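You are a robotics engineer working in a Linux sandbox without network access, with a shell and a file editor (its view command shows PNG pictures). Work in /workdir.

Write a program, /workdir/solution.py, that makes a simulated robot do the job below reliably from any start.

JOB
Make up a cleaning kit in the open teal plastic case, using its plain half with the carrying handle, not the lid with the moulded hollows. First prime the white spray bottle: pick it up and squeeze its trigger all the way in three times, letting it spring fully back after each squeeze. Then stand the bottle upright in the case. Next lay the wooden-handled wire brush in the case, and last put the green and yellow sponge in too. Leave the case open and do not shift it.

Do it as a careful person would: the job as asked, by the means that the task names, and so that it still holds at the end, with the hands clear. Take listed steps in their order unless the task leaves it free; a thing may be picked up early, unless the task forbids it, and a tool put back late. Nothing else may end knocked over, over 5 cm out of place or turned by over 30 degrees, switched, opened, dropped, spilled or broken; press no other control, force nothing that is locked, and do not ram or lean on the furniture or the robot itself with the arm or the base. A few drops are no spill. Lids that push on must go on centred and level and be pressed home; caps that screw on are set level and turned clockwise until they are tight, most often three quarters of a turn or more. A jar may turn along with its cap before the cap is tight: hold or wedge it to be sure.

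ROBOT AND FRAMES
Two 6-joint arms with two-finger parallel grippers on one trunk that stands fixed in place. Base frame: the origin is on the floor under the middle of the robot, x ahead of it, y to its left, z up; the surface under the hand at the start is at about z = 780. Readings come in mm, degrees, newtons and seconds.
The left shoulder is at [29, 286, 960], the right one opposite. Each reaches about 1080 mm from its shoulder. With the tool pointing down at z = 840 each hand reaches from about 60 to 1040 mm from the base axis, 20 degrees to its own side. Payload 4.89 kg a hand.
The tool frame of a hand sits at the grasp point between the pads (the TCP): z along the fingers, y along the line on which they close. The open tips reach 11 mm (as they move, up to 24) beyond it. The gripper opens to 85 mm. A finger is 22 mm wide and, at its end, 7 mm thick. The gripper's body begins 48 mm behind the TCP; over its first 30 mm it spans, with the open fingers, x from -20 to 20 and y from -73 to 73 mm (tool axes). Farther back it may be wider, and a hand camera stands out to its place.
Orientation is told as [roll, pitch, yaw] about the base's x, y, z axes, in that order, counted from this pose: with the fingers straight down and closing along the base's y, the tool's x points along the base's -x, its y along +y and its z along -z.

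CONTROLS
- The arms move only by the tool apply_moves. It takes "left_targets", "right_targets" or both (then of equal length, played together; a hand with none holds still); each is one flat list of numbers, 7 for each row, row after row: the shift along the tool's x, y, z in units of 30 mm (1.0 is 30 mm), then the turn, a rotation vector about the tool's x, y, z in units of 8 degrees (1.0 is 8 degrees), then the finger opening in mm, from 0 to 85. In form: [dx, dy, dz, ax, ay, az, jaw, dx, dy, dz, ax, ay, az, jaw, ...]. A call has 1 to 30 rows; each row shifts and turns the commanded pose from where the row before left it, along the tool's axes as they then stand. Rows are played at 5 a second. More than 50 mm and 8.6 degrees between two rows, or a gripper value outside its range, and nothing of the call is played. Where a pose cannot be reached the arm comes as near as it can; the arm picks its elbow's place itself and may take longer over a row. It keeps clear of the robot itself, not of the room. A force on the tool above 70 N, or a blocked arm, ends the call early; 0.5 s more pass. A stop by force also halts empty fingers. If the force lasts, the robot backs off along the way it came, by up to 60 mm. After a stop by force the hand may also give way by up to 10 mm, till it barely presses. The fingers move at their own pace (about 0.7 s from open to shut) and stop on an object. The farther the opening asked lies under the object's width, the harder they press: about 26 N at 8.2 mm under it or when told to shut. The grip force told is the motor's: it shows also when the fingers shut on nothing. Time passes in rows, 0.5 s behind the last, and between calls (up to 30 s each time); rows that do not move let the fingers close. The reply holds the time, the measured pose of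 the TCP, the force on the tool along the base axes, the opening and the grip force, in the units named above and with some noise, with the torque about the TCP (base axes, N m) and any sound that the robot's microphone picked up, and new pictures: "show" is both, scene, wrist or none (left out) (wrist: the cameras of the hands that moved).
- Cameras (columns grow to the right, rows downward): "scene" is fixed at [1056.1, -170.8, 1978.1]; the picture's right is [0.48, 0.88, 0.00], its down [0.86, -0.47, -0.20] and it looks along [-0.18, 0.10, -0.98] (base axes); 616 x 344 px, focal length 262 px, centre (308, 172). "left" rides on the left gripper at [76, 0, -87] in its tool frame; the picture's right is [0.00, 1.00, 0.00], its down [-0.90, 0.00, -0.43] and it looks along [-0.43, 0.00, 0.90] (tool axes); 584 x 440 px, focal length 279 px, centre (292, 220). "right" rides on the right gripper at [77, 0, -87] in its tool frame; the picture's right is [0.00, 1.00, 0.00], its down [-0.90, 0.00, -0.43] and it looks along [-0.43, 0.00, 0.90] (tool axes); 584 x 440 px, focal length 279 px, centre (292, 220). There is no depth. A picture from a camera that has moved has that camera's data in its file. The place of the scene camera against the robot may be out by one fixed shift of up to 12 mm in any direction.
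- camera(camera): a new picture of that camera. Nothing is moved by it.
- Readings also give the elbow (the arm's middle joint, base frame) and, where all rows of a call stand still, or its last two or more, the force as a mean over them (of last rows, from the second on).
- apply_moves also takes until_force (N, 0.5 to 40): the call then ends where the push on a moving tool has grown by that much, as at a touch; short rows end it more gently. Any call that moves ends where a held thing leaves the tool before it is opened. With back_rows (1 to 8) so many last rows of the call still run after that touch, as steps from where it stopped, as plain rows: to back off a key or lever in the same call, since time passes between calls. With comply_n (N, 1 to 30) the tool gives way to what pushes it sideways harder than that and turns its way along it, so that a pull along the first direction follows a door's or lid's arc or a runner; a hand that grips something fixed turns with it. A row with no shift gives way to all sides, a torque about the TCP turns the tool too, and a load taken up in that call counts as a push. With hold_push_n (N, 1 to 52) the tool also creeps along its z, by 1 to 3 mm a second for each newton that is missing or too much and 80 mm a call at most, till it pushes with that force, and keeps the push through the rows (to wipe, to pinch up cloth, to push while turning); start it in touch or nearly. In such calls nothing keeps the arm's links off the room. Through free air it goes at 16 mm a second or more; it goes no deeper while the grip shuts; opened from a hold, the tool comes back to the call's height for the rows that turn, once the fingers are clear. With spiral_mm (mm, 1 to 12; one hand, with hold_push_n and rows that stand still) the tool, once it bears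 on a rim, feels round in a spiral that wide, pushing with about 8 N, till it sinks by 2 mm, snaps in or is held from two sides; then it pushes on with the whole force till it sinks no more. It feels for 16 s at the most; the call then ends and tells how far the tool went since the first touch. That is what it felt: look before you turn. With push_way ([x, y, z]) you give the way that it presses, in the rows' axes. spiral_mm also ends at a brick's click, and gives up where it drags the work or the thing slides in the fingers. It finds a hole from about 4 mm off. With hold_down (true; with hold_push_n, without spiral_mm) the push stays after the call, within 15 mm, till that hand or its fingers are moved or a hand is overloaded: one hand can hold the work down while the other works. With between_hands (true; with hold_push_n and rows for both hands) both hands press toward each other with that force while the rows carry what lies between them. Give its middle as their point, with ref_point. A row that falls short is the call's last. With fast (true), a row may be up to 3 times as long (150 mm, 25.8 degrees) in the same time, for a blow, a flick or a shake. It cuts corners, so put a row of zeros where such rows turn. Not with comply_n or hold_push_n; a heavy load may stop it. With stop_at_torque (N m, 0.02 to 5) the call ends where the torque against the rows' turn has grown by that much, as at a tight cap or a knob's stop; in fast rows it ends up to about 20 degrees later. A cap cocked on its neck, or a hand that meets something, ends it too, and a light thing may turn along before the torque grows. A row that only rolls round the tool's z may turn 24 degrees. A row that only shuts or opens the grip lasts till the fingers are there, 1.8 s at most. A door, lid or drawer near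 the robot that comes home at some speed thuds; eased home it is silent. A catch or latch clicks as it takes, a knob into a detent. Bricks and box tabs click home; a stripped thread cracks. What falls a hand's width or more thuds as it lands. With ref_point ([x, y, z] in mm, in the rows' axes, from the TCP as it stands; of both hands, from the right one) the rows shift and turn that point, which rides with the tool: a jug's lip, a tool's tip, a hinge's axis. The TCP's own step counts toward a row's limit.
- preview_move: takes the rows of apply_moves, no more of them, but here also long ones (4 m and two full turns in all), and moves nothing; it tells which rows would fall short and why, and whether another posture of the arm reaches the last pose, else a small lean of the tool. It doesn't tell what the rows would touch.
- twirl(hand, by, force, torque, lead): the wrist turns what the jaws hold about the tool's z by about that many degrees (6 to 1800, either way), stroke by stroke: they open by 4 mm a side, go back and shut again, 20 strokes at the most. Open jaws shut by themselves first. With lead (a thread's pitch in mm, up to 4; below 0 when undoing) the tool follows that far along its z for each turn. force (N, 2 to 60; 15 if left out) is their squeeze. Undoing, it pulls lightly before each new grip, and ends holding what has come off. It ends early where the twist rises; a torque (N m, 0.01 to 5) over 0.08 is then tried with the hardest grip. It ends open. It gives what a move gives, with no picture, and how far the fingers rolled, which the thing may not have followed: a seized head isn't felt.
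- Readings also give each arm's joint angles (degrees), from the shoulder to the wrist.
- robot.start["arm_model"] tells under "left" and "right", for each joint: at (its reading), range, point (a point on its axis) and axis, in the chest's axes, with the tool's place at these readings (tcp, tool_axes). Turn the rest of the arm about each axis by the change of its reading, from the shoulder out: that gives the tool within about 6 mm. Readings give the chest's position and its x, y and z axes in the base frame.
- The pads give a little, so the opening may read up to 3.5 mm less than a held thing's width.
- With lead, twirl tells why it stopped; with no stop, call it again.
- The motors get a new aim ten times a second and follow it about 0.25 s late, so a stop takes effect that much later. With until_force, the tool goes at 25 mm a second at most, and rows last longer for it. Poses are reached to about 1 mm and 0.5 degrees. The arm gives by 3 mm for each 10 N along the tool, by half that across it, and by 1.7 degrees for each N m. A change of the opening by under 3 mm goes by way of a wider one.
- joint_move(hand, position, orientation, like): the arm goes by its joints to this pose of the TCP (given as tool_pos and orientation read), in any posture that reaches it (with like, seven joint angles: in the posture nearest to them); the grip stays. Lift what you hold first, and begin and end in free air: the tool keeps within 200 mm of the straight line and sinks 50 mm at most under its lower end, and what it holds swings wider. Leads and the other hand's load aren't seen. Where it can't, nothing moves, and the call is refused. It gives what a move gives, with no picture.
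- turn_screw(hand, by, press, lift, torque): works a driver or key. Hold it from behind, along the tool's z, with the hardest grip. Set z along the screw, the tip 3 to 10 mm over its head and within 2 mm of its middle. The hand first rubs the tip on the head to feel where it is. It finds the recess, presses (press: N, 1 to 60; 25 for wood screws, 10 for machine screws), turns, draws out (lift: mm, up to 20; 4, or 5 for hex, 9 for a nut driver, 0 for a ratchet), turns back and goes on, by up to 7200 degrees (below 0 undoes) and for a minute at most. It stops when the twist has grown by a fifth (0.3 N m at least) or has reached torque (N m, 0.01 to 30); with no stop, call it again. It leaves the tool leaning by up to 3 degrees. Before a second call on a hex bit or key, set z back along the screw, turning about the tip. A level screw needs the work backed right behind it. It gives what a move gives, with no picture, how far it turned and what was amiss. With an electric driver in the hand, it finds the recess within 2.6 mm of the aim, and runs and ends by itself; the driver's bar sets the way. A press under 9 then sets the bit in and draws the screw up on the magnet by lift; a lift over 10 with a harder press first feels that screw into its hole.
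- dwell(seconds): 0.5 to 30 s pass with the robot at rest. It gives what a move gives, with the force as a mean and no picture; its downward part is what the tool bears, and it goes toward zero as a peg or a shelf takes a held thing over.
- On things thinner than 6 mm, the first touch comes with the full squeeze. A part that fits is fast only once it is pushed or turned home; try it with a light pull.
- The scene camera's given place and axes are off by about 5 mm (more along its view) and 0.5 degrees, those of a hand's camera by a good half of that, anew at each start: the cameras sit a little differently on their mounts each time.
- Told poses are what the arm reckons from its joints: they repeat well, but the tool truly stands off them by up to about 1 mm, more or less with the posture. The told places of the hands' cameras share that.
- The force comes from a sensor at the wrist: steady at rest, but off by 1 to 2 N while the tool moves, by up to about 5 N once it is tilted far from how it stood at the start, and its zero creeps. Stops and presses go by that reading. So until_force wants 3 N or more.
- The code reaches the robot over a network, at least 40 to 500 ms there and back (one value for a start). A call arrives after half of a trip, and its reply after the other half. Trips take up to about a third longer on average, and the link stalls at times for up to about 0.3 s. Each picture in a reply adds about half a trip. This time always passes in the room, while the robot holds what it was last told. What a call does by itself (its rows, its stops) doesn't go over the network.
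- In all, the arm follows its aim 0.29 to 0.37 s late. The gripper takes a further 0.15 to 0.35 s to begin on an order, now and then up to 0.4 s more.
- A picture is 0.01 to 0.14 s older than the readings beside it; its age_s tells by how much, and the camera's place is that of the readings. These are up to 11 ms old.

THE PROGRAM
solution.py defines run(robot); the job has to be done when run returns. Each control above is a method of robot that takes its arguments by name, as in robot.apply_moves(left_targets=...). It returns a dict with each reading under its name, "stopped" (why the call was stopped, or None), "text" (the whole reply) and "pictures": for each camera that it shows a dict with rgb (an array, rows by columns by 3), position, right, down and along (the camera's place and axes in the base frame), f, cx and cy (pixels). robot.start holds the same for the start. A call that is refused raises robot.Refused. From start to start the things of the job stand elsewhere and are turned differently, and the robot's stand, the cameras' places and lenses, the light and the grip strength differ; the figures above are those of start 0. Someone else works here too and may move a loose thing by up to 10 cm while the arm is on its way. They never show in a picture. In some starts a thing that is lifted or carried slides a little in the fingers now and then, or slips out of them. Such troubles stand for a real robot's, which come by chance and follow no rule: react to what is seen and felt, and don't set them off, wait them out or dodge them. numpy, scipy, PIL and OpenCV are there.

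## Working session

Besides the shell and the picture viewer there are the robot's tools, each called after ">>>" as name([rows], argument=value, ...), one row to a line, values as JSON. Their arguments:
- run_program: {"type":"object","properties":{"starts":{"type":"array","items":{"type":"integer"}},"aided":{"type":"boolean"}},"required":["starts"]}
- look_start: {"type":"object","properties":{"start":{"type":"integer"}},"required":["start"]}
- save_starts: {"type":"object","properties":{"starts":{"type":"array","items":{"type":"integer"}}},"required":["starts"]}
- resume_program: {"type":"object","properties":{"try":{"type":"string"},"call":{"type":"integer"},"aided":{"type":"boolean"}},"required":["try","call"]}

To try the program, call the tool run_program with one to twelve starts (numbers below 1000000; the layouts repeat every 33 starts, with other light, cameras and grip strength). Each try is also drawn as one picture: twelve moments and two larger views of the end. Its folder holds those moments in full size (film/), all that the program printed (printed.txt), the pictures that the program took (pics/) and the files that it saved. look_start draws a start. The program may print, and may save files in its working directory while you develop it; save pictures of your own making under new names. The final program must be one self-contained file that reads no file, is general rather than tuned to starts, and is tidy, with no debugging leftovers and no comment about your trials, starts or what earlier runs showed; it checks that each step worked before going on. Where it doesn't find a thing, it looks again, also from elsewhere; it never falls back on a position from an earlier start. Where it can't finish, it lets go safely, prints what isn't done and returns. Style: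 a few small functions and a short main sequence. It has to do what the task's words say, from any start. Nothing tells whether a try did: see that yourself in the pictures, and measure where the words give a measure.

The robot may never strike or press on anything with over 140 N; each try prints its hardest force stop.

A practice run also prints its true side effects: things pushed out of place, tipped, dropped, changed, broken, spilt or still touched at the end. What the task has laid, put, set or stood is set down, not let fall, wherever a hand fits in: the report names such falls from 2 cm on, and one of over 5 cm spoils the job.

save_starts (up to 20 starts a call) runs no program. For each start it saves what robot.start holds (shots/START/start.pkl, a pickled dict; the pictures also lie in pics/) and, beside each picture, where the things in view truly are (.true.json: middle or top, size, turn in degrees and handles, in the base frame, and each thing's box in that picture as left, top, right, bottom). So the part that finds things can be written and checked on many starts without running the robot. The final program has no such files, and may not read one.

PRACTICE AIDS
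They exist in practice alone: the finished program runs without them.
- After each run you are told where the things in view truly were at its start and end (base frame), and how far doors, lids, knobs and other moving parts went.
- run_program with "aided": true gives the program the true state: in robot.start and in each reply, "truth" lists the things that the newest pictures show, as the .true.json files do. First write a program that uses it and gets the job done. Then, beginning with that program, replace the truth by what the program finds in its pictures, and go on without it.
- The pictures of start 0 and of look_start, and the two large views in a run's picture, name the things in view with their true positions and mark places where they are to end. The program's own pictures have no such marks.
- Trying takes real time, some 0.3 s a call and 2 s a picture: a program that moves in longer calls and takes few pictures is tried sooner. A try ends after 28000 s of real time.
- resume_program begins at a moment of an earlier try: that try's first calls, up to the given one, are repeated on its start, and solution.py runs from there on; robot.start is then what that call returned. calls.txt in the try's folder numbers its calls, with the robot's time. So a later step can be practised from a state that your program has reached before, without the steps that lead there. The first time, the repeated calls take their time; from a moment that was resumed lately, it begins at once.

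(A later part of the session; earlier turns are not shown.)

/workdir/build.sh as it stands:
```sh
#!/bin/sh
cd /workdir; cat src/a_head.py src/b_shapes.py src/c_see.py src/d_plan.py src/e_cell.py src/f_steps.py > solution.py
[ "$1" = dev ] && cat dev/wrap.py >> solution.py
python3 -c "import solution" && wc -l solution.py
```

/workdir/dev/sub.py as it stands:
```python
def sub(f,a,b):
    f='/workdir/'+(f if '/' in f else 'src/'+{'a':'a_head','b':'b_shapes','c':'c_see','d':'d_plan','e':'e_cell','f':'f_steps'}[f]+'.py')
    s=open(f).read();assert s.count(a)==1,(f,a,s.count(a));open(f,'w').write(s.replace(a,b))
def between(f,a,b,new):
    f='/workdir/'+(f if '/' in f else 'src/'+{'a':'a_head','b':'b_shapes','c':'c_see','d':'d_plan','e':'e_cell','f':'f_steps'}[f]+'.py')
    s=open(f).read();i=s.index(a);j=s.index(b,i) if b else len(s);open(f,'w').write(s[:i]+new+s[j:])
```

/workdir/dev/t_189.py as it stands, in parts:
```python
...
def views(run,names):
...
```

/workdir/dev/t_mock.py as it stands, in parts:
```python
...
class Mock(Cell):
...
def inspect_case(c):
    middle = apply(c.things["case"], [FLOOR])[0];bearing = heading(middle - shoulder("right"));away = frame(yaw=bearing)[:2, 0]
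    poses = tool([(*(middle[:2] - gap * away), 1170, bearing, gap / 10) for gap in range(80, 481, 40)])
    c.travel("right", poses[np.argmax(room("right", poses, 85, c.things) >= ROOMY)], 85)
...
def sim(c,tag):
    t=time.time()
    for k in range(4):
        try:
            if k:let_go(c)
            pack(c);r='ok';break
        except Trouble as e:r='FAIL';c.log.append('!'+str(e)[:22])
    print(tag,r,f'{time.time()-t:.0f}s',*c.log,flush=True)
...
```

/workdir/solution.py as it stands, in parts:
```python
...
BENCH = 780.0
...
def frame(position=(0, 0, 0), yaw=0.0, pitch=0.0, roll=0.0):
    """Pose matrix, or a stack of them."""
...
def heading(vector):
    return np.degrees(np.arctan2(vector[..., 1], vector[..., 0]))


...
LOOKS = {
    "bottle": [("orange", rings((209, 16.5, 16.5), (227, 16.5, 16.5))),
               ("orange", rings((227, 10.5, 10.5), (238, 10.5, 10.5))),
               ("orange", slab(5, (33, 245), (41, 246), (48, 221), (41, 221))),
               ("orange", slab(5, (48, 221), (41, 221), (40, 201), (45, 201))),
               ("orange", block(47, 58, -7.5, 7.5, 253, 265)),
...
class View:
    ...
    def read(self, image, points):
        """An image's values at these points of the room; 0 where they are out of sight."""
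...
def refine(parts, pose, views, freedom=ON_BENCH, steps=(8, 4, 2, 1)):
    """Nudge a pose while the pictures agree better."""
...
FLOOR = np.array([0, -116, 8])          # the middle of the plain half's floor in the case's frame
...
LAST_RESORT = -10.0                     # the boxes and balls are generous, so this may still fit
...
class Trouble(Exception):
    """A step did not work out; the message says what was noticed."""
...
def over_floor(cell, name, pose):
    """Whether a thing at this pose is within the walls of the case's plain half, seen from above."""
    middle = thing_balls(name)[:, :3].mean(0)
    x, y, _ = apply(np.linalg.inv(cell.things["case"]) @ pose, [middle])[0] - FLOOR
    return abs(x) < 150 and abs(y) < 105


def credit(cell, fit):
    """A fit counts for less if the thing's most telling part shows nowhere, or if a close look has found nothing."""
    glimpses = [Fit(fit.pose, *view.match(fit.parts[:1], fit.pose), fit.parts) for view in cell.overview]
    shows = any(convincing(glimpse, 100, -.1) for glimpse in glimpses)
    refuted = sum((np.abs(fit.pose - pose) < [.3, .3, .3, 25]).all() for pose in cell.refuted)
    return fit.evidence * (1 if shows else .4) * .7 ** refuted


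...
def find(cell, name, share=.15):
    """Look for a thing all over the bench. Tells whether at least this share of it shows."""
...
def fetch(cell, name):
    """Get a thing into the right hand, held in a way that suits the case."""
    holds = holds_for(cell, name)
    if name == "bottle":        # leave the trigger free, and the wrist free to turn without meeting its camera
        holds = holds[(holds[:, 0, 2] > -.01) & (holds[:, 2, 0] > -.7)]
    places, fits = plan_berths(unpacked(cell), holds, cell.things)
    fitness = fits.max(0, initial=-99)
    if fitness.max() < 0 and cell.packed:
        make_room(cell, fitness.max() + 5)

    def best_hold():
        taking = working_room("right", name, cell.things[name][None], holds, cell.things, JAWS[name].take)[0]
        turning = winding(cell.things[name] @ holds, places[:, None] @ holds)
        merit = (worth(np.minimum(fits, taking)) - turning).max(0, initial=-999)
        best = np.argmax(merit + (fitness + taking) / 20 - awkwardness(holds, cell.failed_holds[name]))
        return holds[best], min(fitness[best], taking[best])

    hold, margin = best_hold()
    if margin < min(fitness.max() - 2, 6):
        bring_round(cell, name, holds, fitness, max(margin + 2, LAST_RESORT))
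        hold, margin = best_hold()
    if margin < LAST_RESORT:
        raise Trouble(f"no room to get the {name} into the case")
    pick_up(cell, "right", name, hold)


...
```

View /workdir/view/b.png

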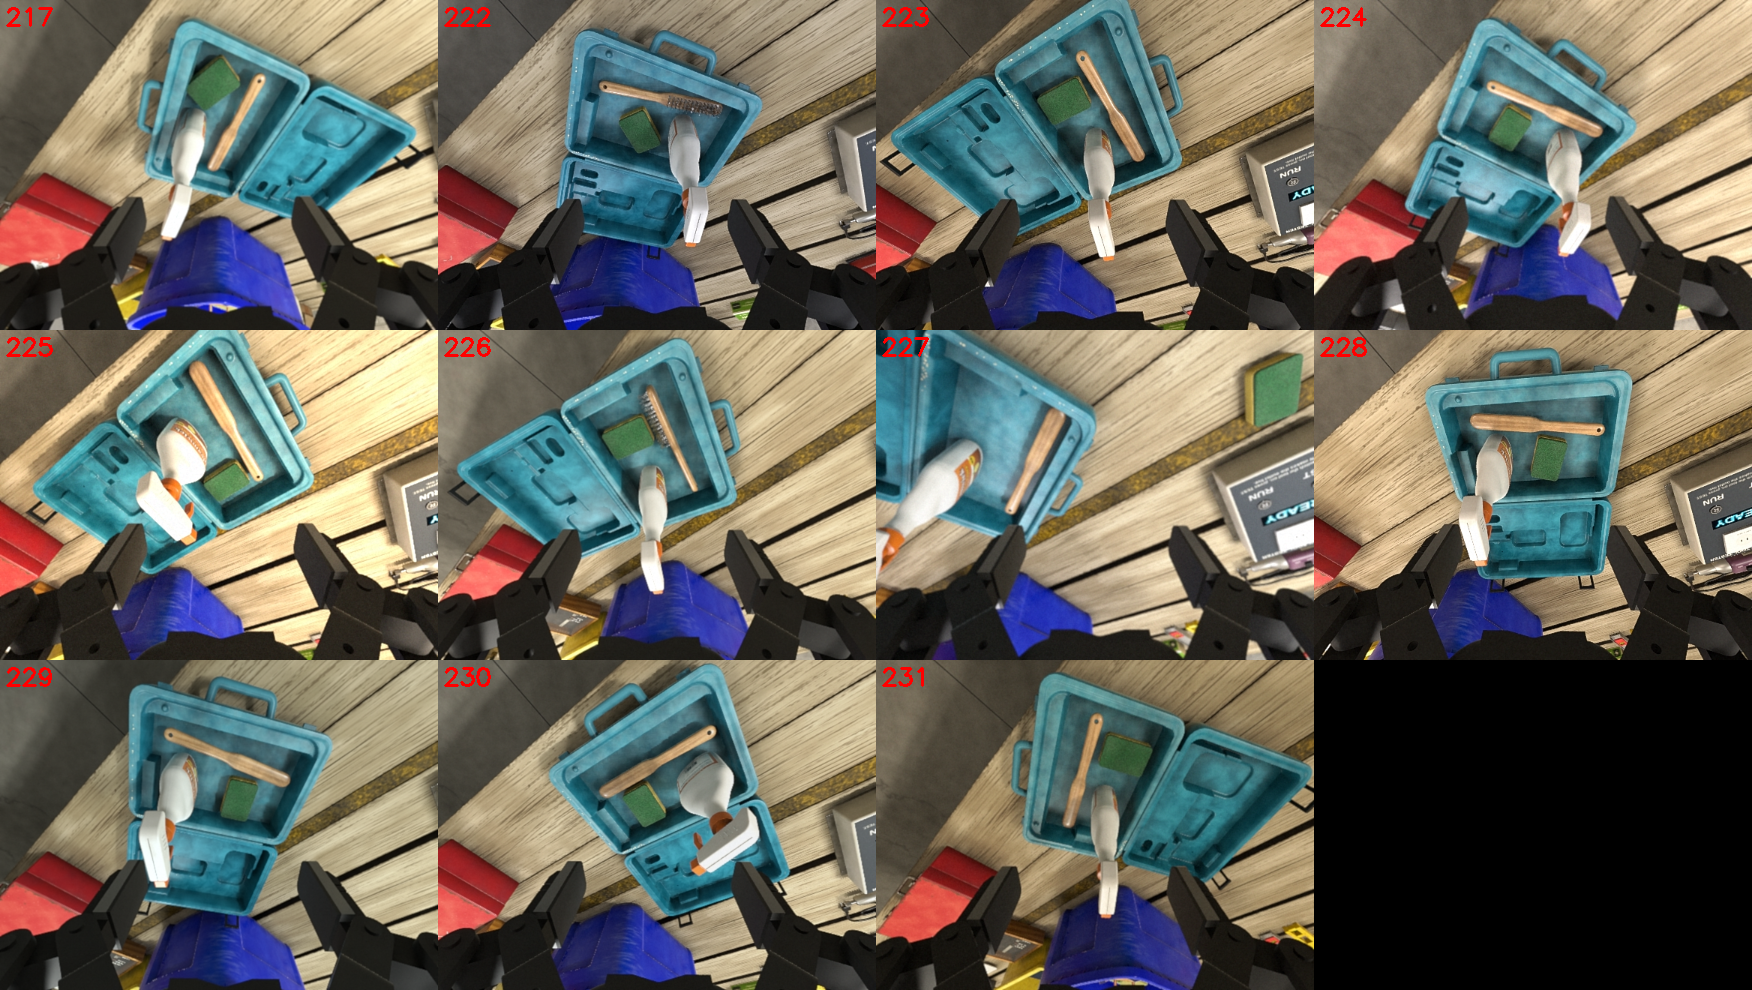

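```bash
cd /workdir/dev; python3 - <<'E'
from sub import *
sub('f','''def credit(cell, fit):''','''def rests_in_case(cell, name):
    """Whether a thing is level on the floor of the case's plain half."""
    pose = cell.things[name]
    return over_floor(cell, name, pose) and abs(pose[2, 3] - BENCH - FLOOR[2]) < 10 and pose[2, 2] > .995


def credit(cell, fit):''')
sub('f','''    if margin < LAST_RESORT:
        raise Trouble(f"no room to get the {name} into the case")
''','''    if margin < LAST_RESORT and cell.squeezes >= 3 and rests_in_case(cell, name):
        cell.packed.append(name)
        cell.dropped.discard(name)
        raise Trouble(f"the {name} has fallen into the case where the fingers do not fit, so it stays there")
    if margin < LAST_RESORT:
        raise Trouble(f"no room to get the {name} into the case")
''')
E
cd ..; ./build.sh; awk 'length>120' solution.py; cd dev; cat > t_227.py <<'E'
import sys;sys.argv=sys.argv[:1]
import t_189 as L, solution as S, types
exec(open('t_mock.py').read().split("if __name__=='__main__':\n    for n")[0])
np.set_printoptions(suppress=True,precision=0)
vs=L.views('046_start227',['091_left','092_right','093_scene','095_right','099_right','101_right','111_right'])
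c=Mock(227%33);c.overview=vs[:6];c.refuted=[];c.squeezes=3
c.things['case']=refine(LOOKS['case'],c.things['case'],[vs[3]]).pose
c.things['bottle']=refine(LOOKS['bottle'],frame((1034,-397,788),339),[vs[3]]).pose
c.packed=['bottle'];c.berths={'bottle':np.linalg.inv(c.things['case'])@c.things['bottle']};c.dropped={'brush'}
c.things['brush']=frame((980,-270,780),150)
print('found',find(c,'brush',.4),c.things['brush'][:3,3],heading(c.things['brush'][:3,0]).round(),'rests',rests_in_case(c,'brush'),flush=True)
try:fetch(c,'brush')
except Trouble as e:print(e,c.packed,flush=True)
S.look_at=lambda *a:vs[6]
print('astray',S.inspect_case(c),c.packed,flush=True)
sim(c,'rest');print(c.packed)
E
timeout 90 python3 t_227.py
```

```text
1212 solution.py
found True [1008. -256.  788.] 158.0 rests True
the brush has fallen into the case where the fingers do not fit, so it stays there ['bottle', 'brush']
astray [] ['bottle', 'brush']
rest ok 1s Rsp(20) v(9)
['bottle', 'brush', 'sponge']
```

>>> run_program(starts=[260])

```text
start 260: the program ran to its end; ended at 251 s after 90 calls; force stops 0; side effects: none; picture: runs/047_start260/film.png
truly, at the start (base frame, mm): spray bottle middle [772.0, -33.0, 915.0], turned -136.0 degrees; teal tool case top [1000.0, -329.0, 788.0], turned 156.0 degrees; wire brush middle [672.0, 336.0, 800.0], turned -143.0 degrees; sponge middle [799.0, 134.0, 796.0]; tool case middle [1012.0, -297.0, 816.0], turned 159.0 degrees; tester test key middle [920.0, 286.0, 852.0], slid to -0.0 (shut 0.0, open 2.0); steel surface plate middle [488.0, 35.0, 786.0], turned -45.0 degrees; tester run key middle [986.0, 220.0, 852.0], slid to -0.0 (shut 0.0, open 2.0)
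truly, at the end (base frame, mm): spray bottle middle [1047.0, -386.0, 923.0], turned 174.0 degrees; spray bottle trigger middle [1083.0, -390.0, 1013.0], turned to -0.0 degrees (shut 0.0, open 20.0); teal tool case top [1000.0, -329.0, 788.0], turned 156.0 degrees; wire brush middle [997.0, -289.0, 808.0], turned 159.0 degrees; sponge middle [933.0, -344.0, 804.0]; tool case middle [1012.0, -297.0, 816.0], turned 159.0 degrees
truly, parts that move: tester test key slides from 0 (shut) to 2 (open) mm: -0 at the start, -0 to -0 on the way, -0 at the end; tester run key slides from 0 (shut) to 2 (open) mm: -0 at the start, -0 to -0 on the way, -0 at the end; spray bottle trigger turns from 0 (shut) to 20 (open) degrees: -0 at the start, -0 to 20 on the way, -0 at the end; tool case lid turns from 0 (shut) to 175 (open) degrees: 175 at the start, 175 to 175 on the way, 175 at the end; inner tool case latch turns from 0 (shut) to 100 (open) degrees: 17 at the start, 17 to 17 on the way, 17 at the end; outer tool case latch turns from 0 (shut) to 100 (open) degrees: 17 at the start, 17 to 17 on the way, 17 at the end
The bottle is primed and the kit is packed.
```

```bash
cd /workdir; cmp solution.py runs/047_start260/solution.py && echo "same as last tried"; grep -n -i "open(\|pickle\|/workdir\|truth\|start [0-9]" solution.py
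```

```text
same as last tried
```

View /workdir/runs/047_start260/film.png

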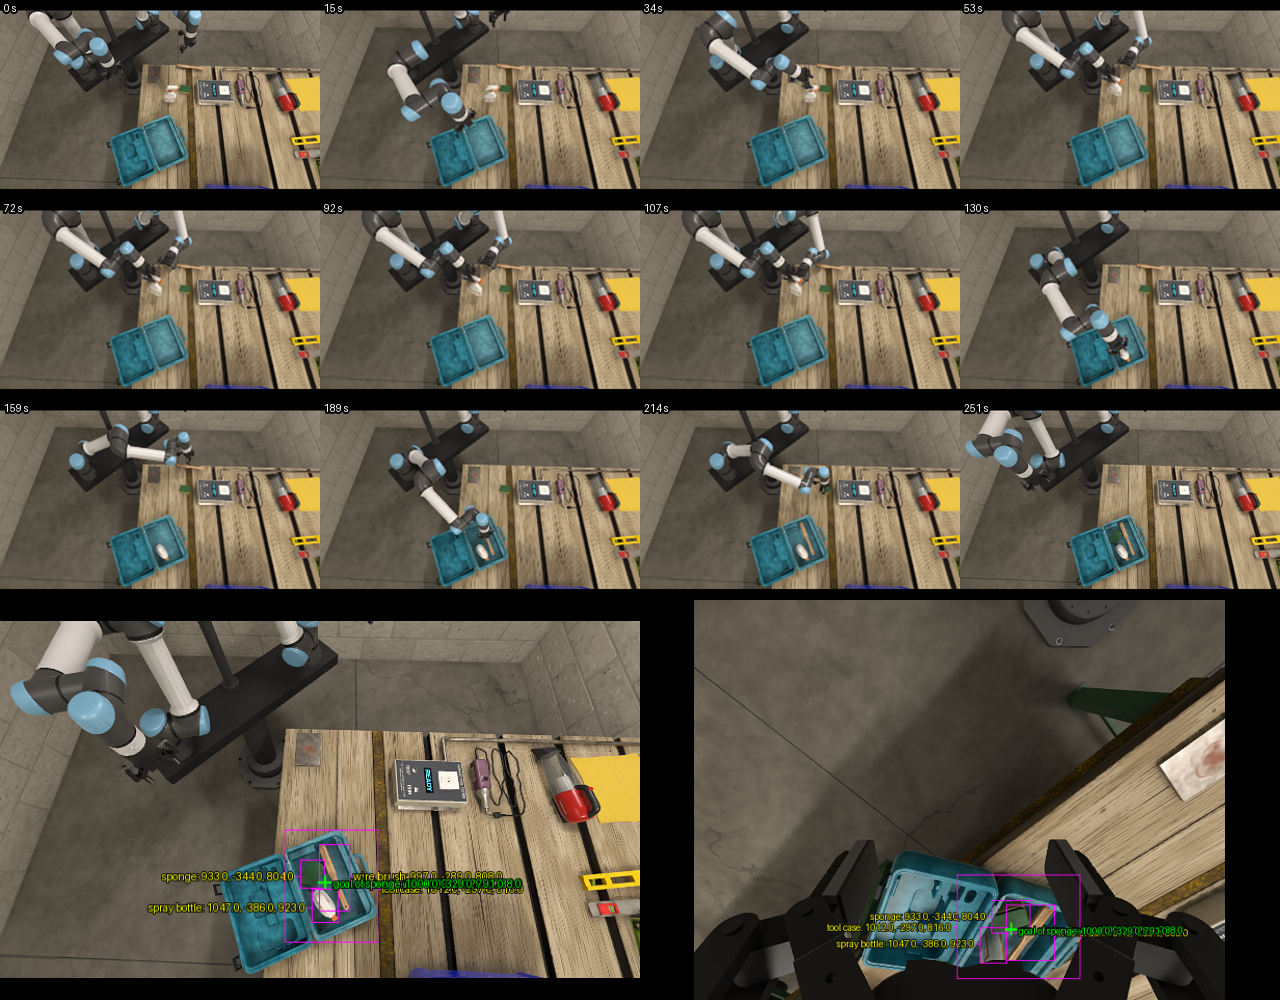

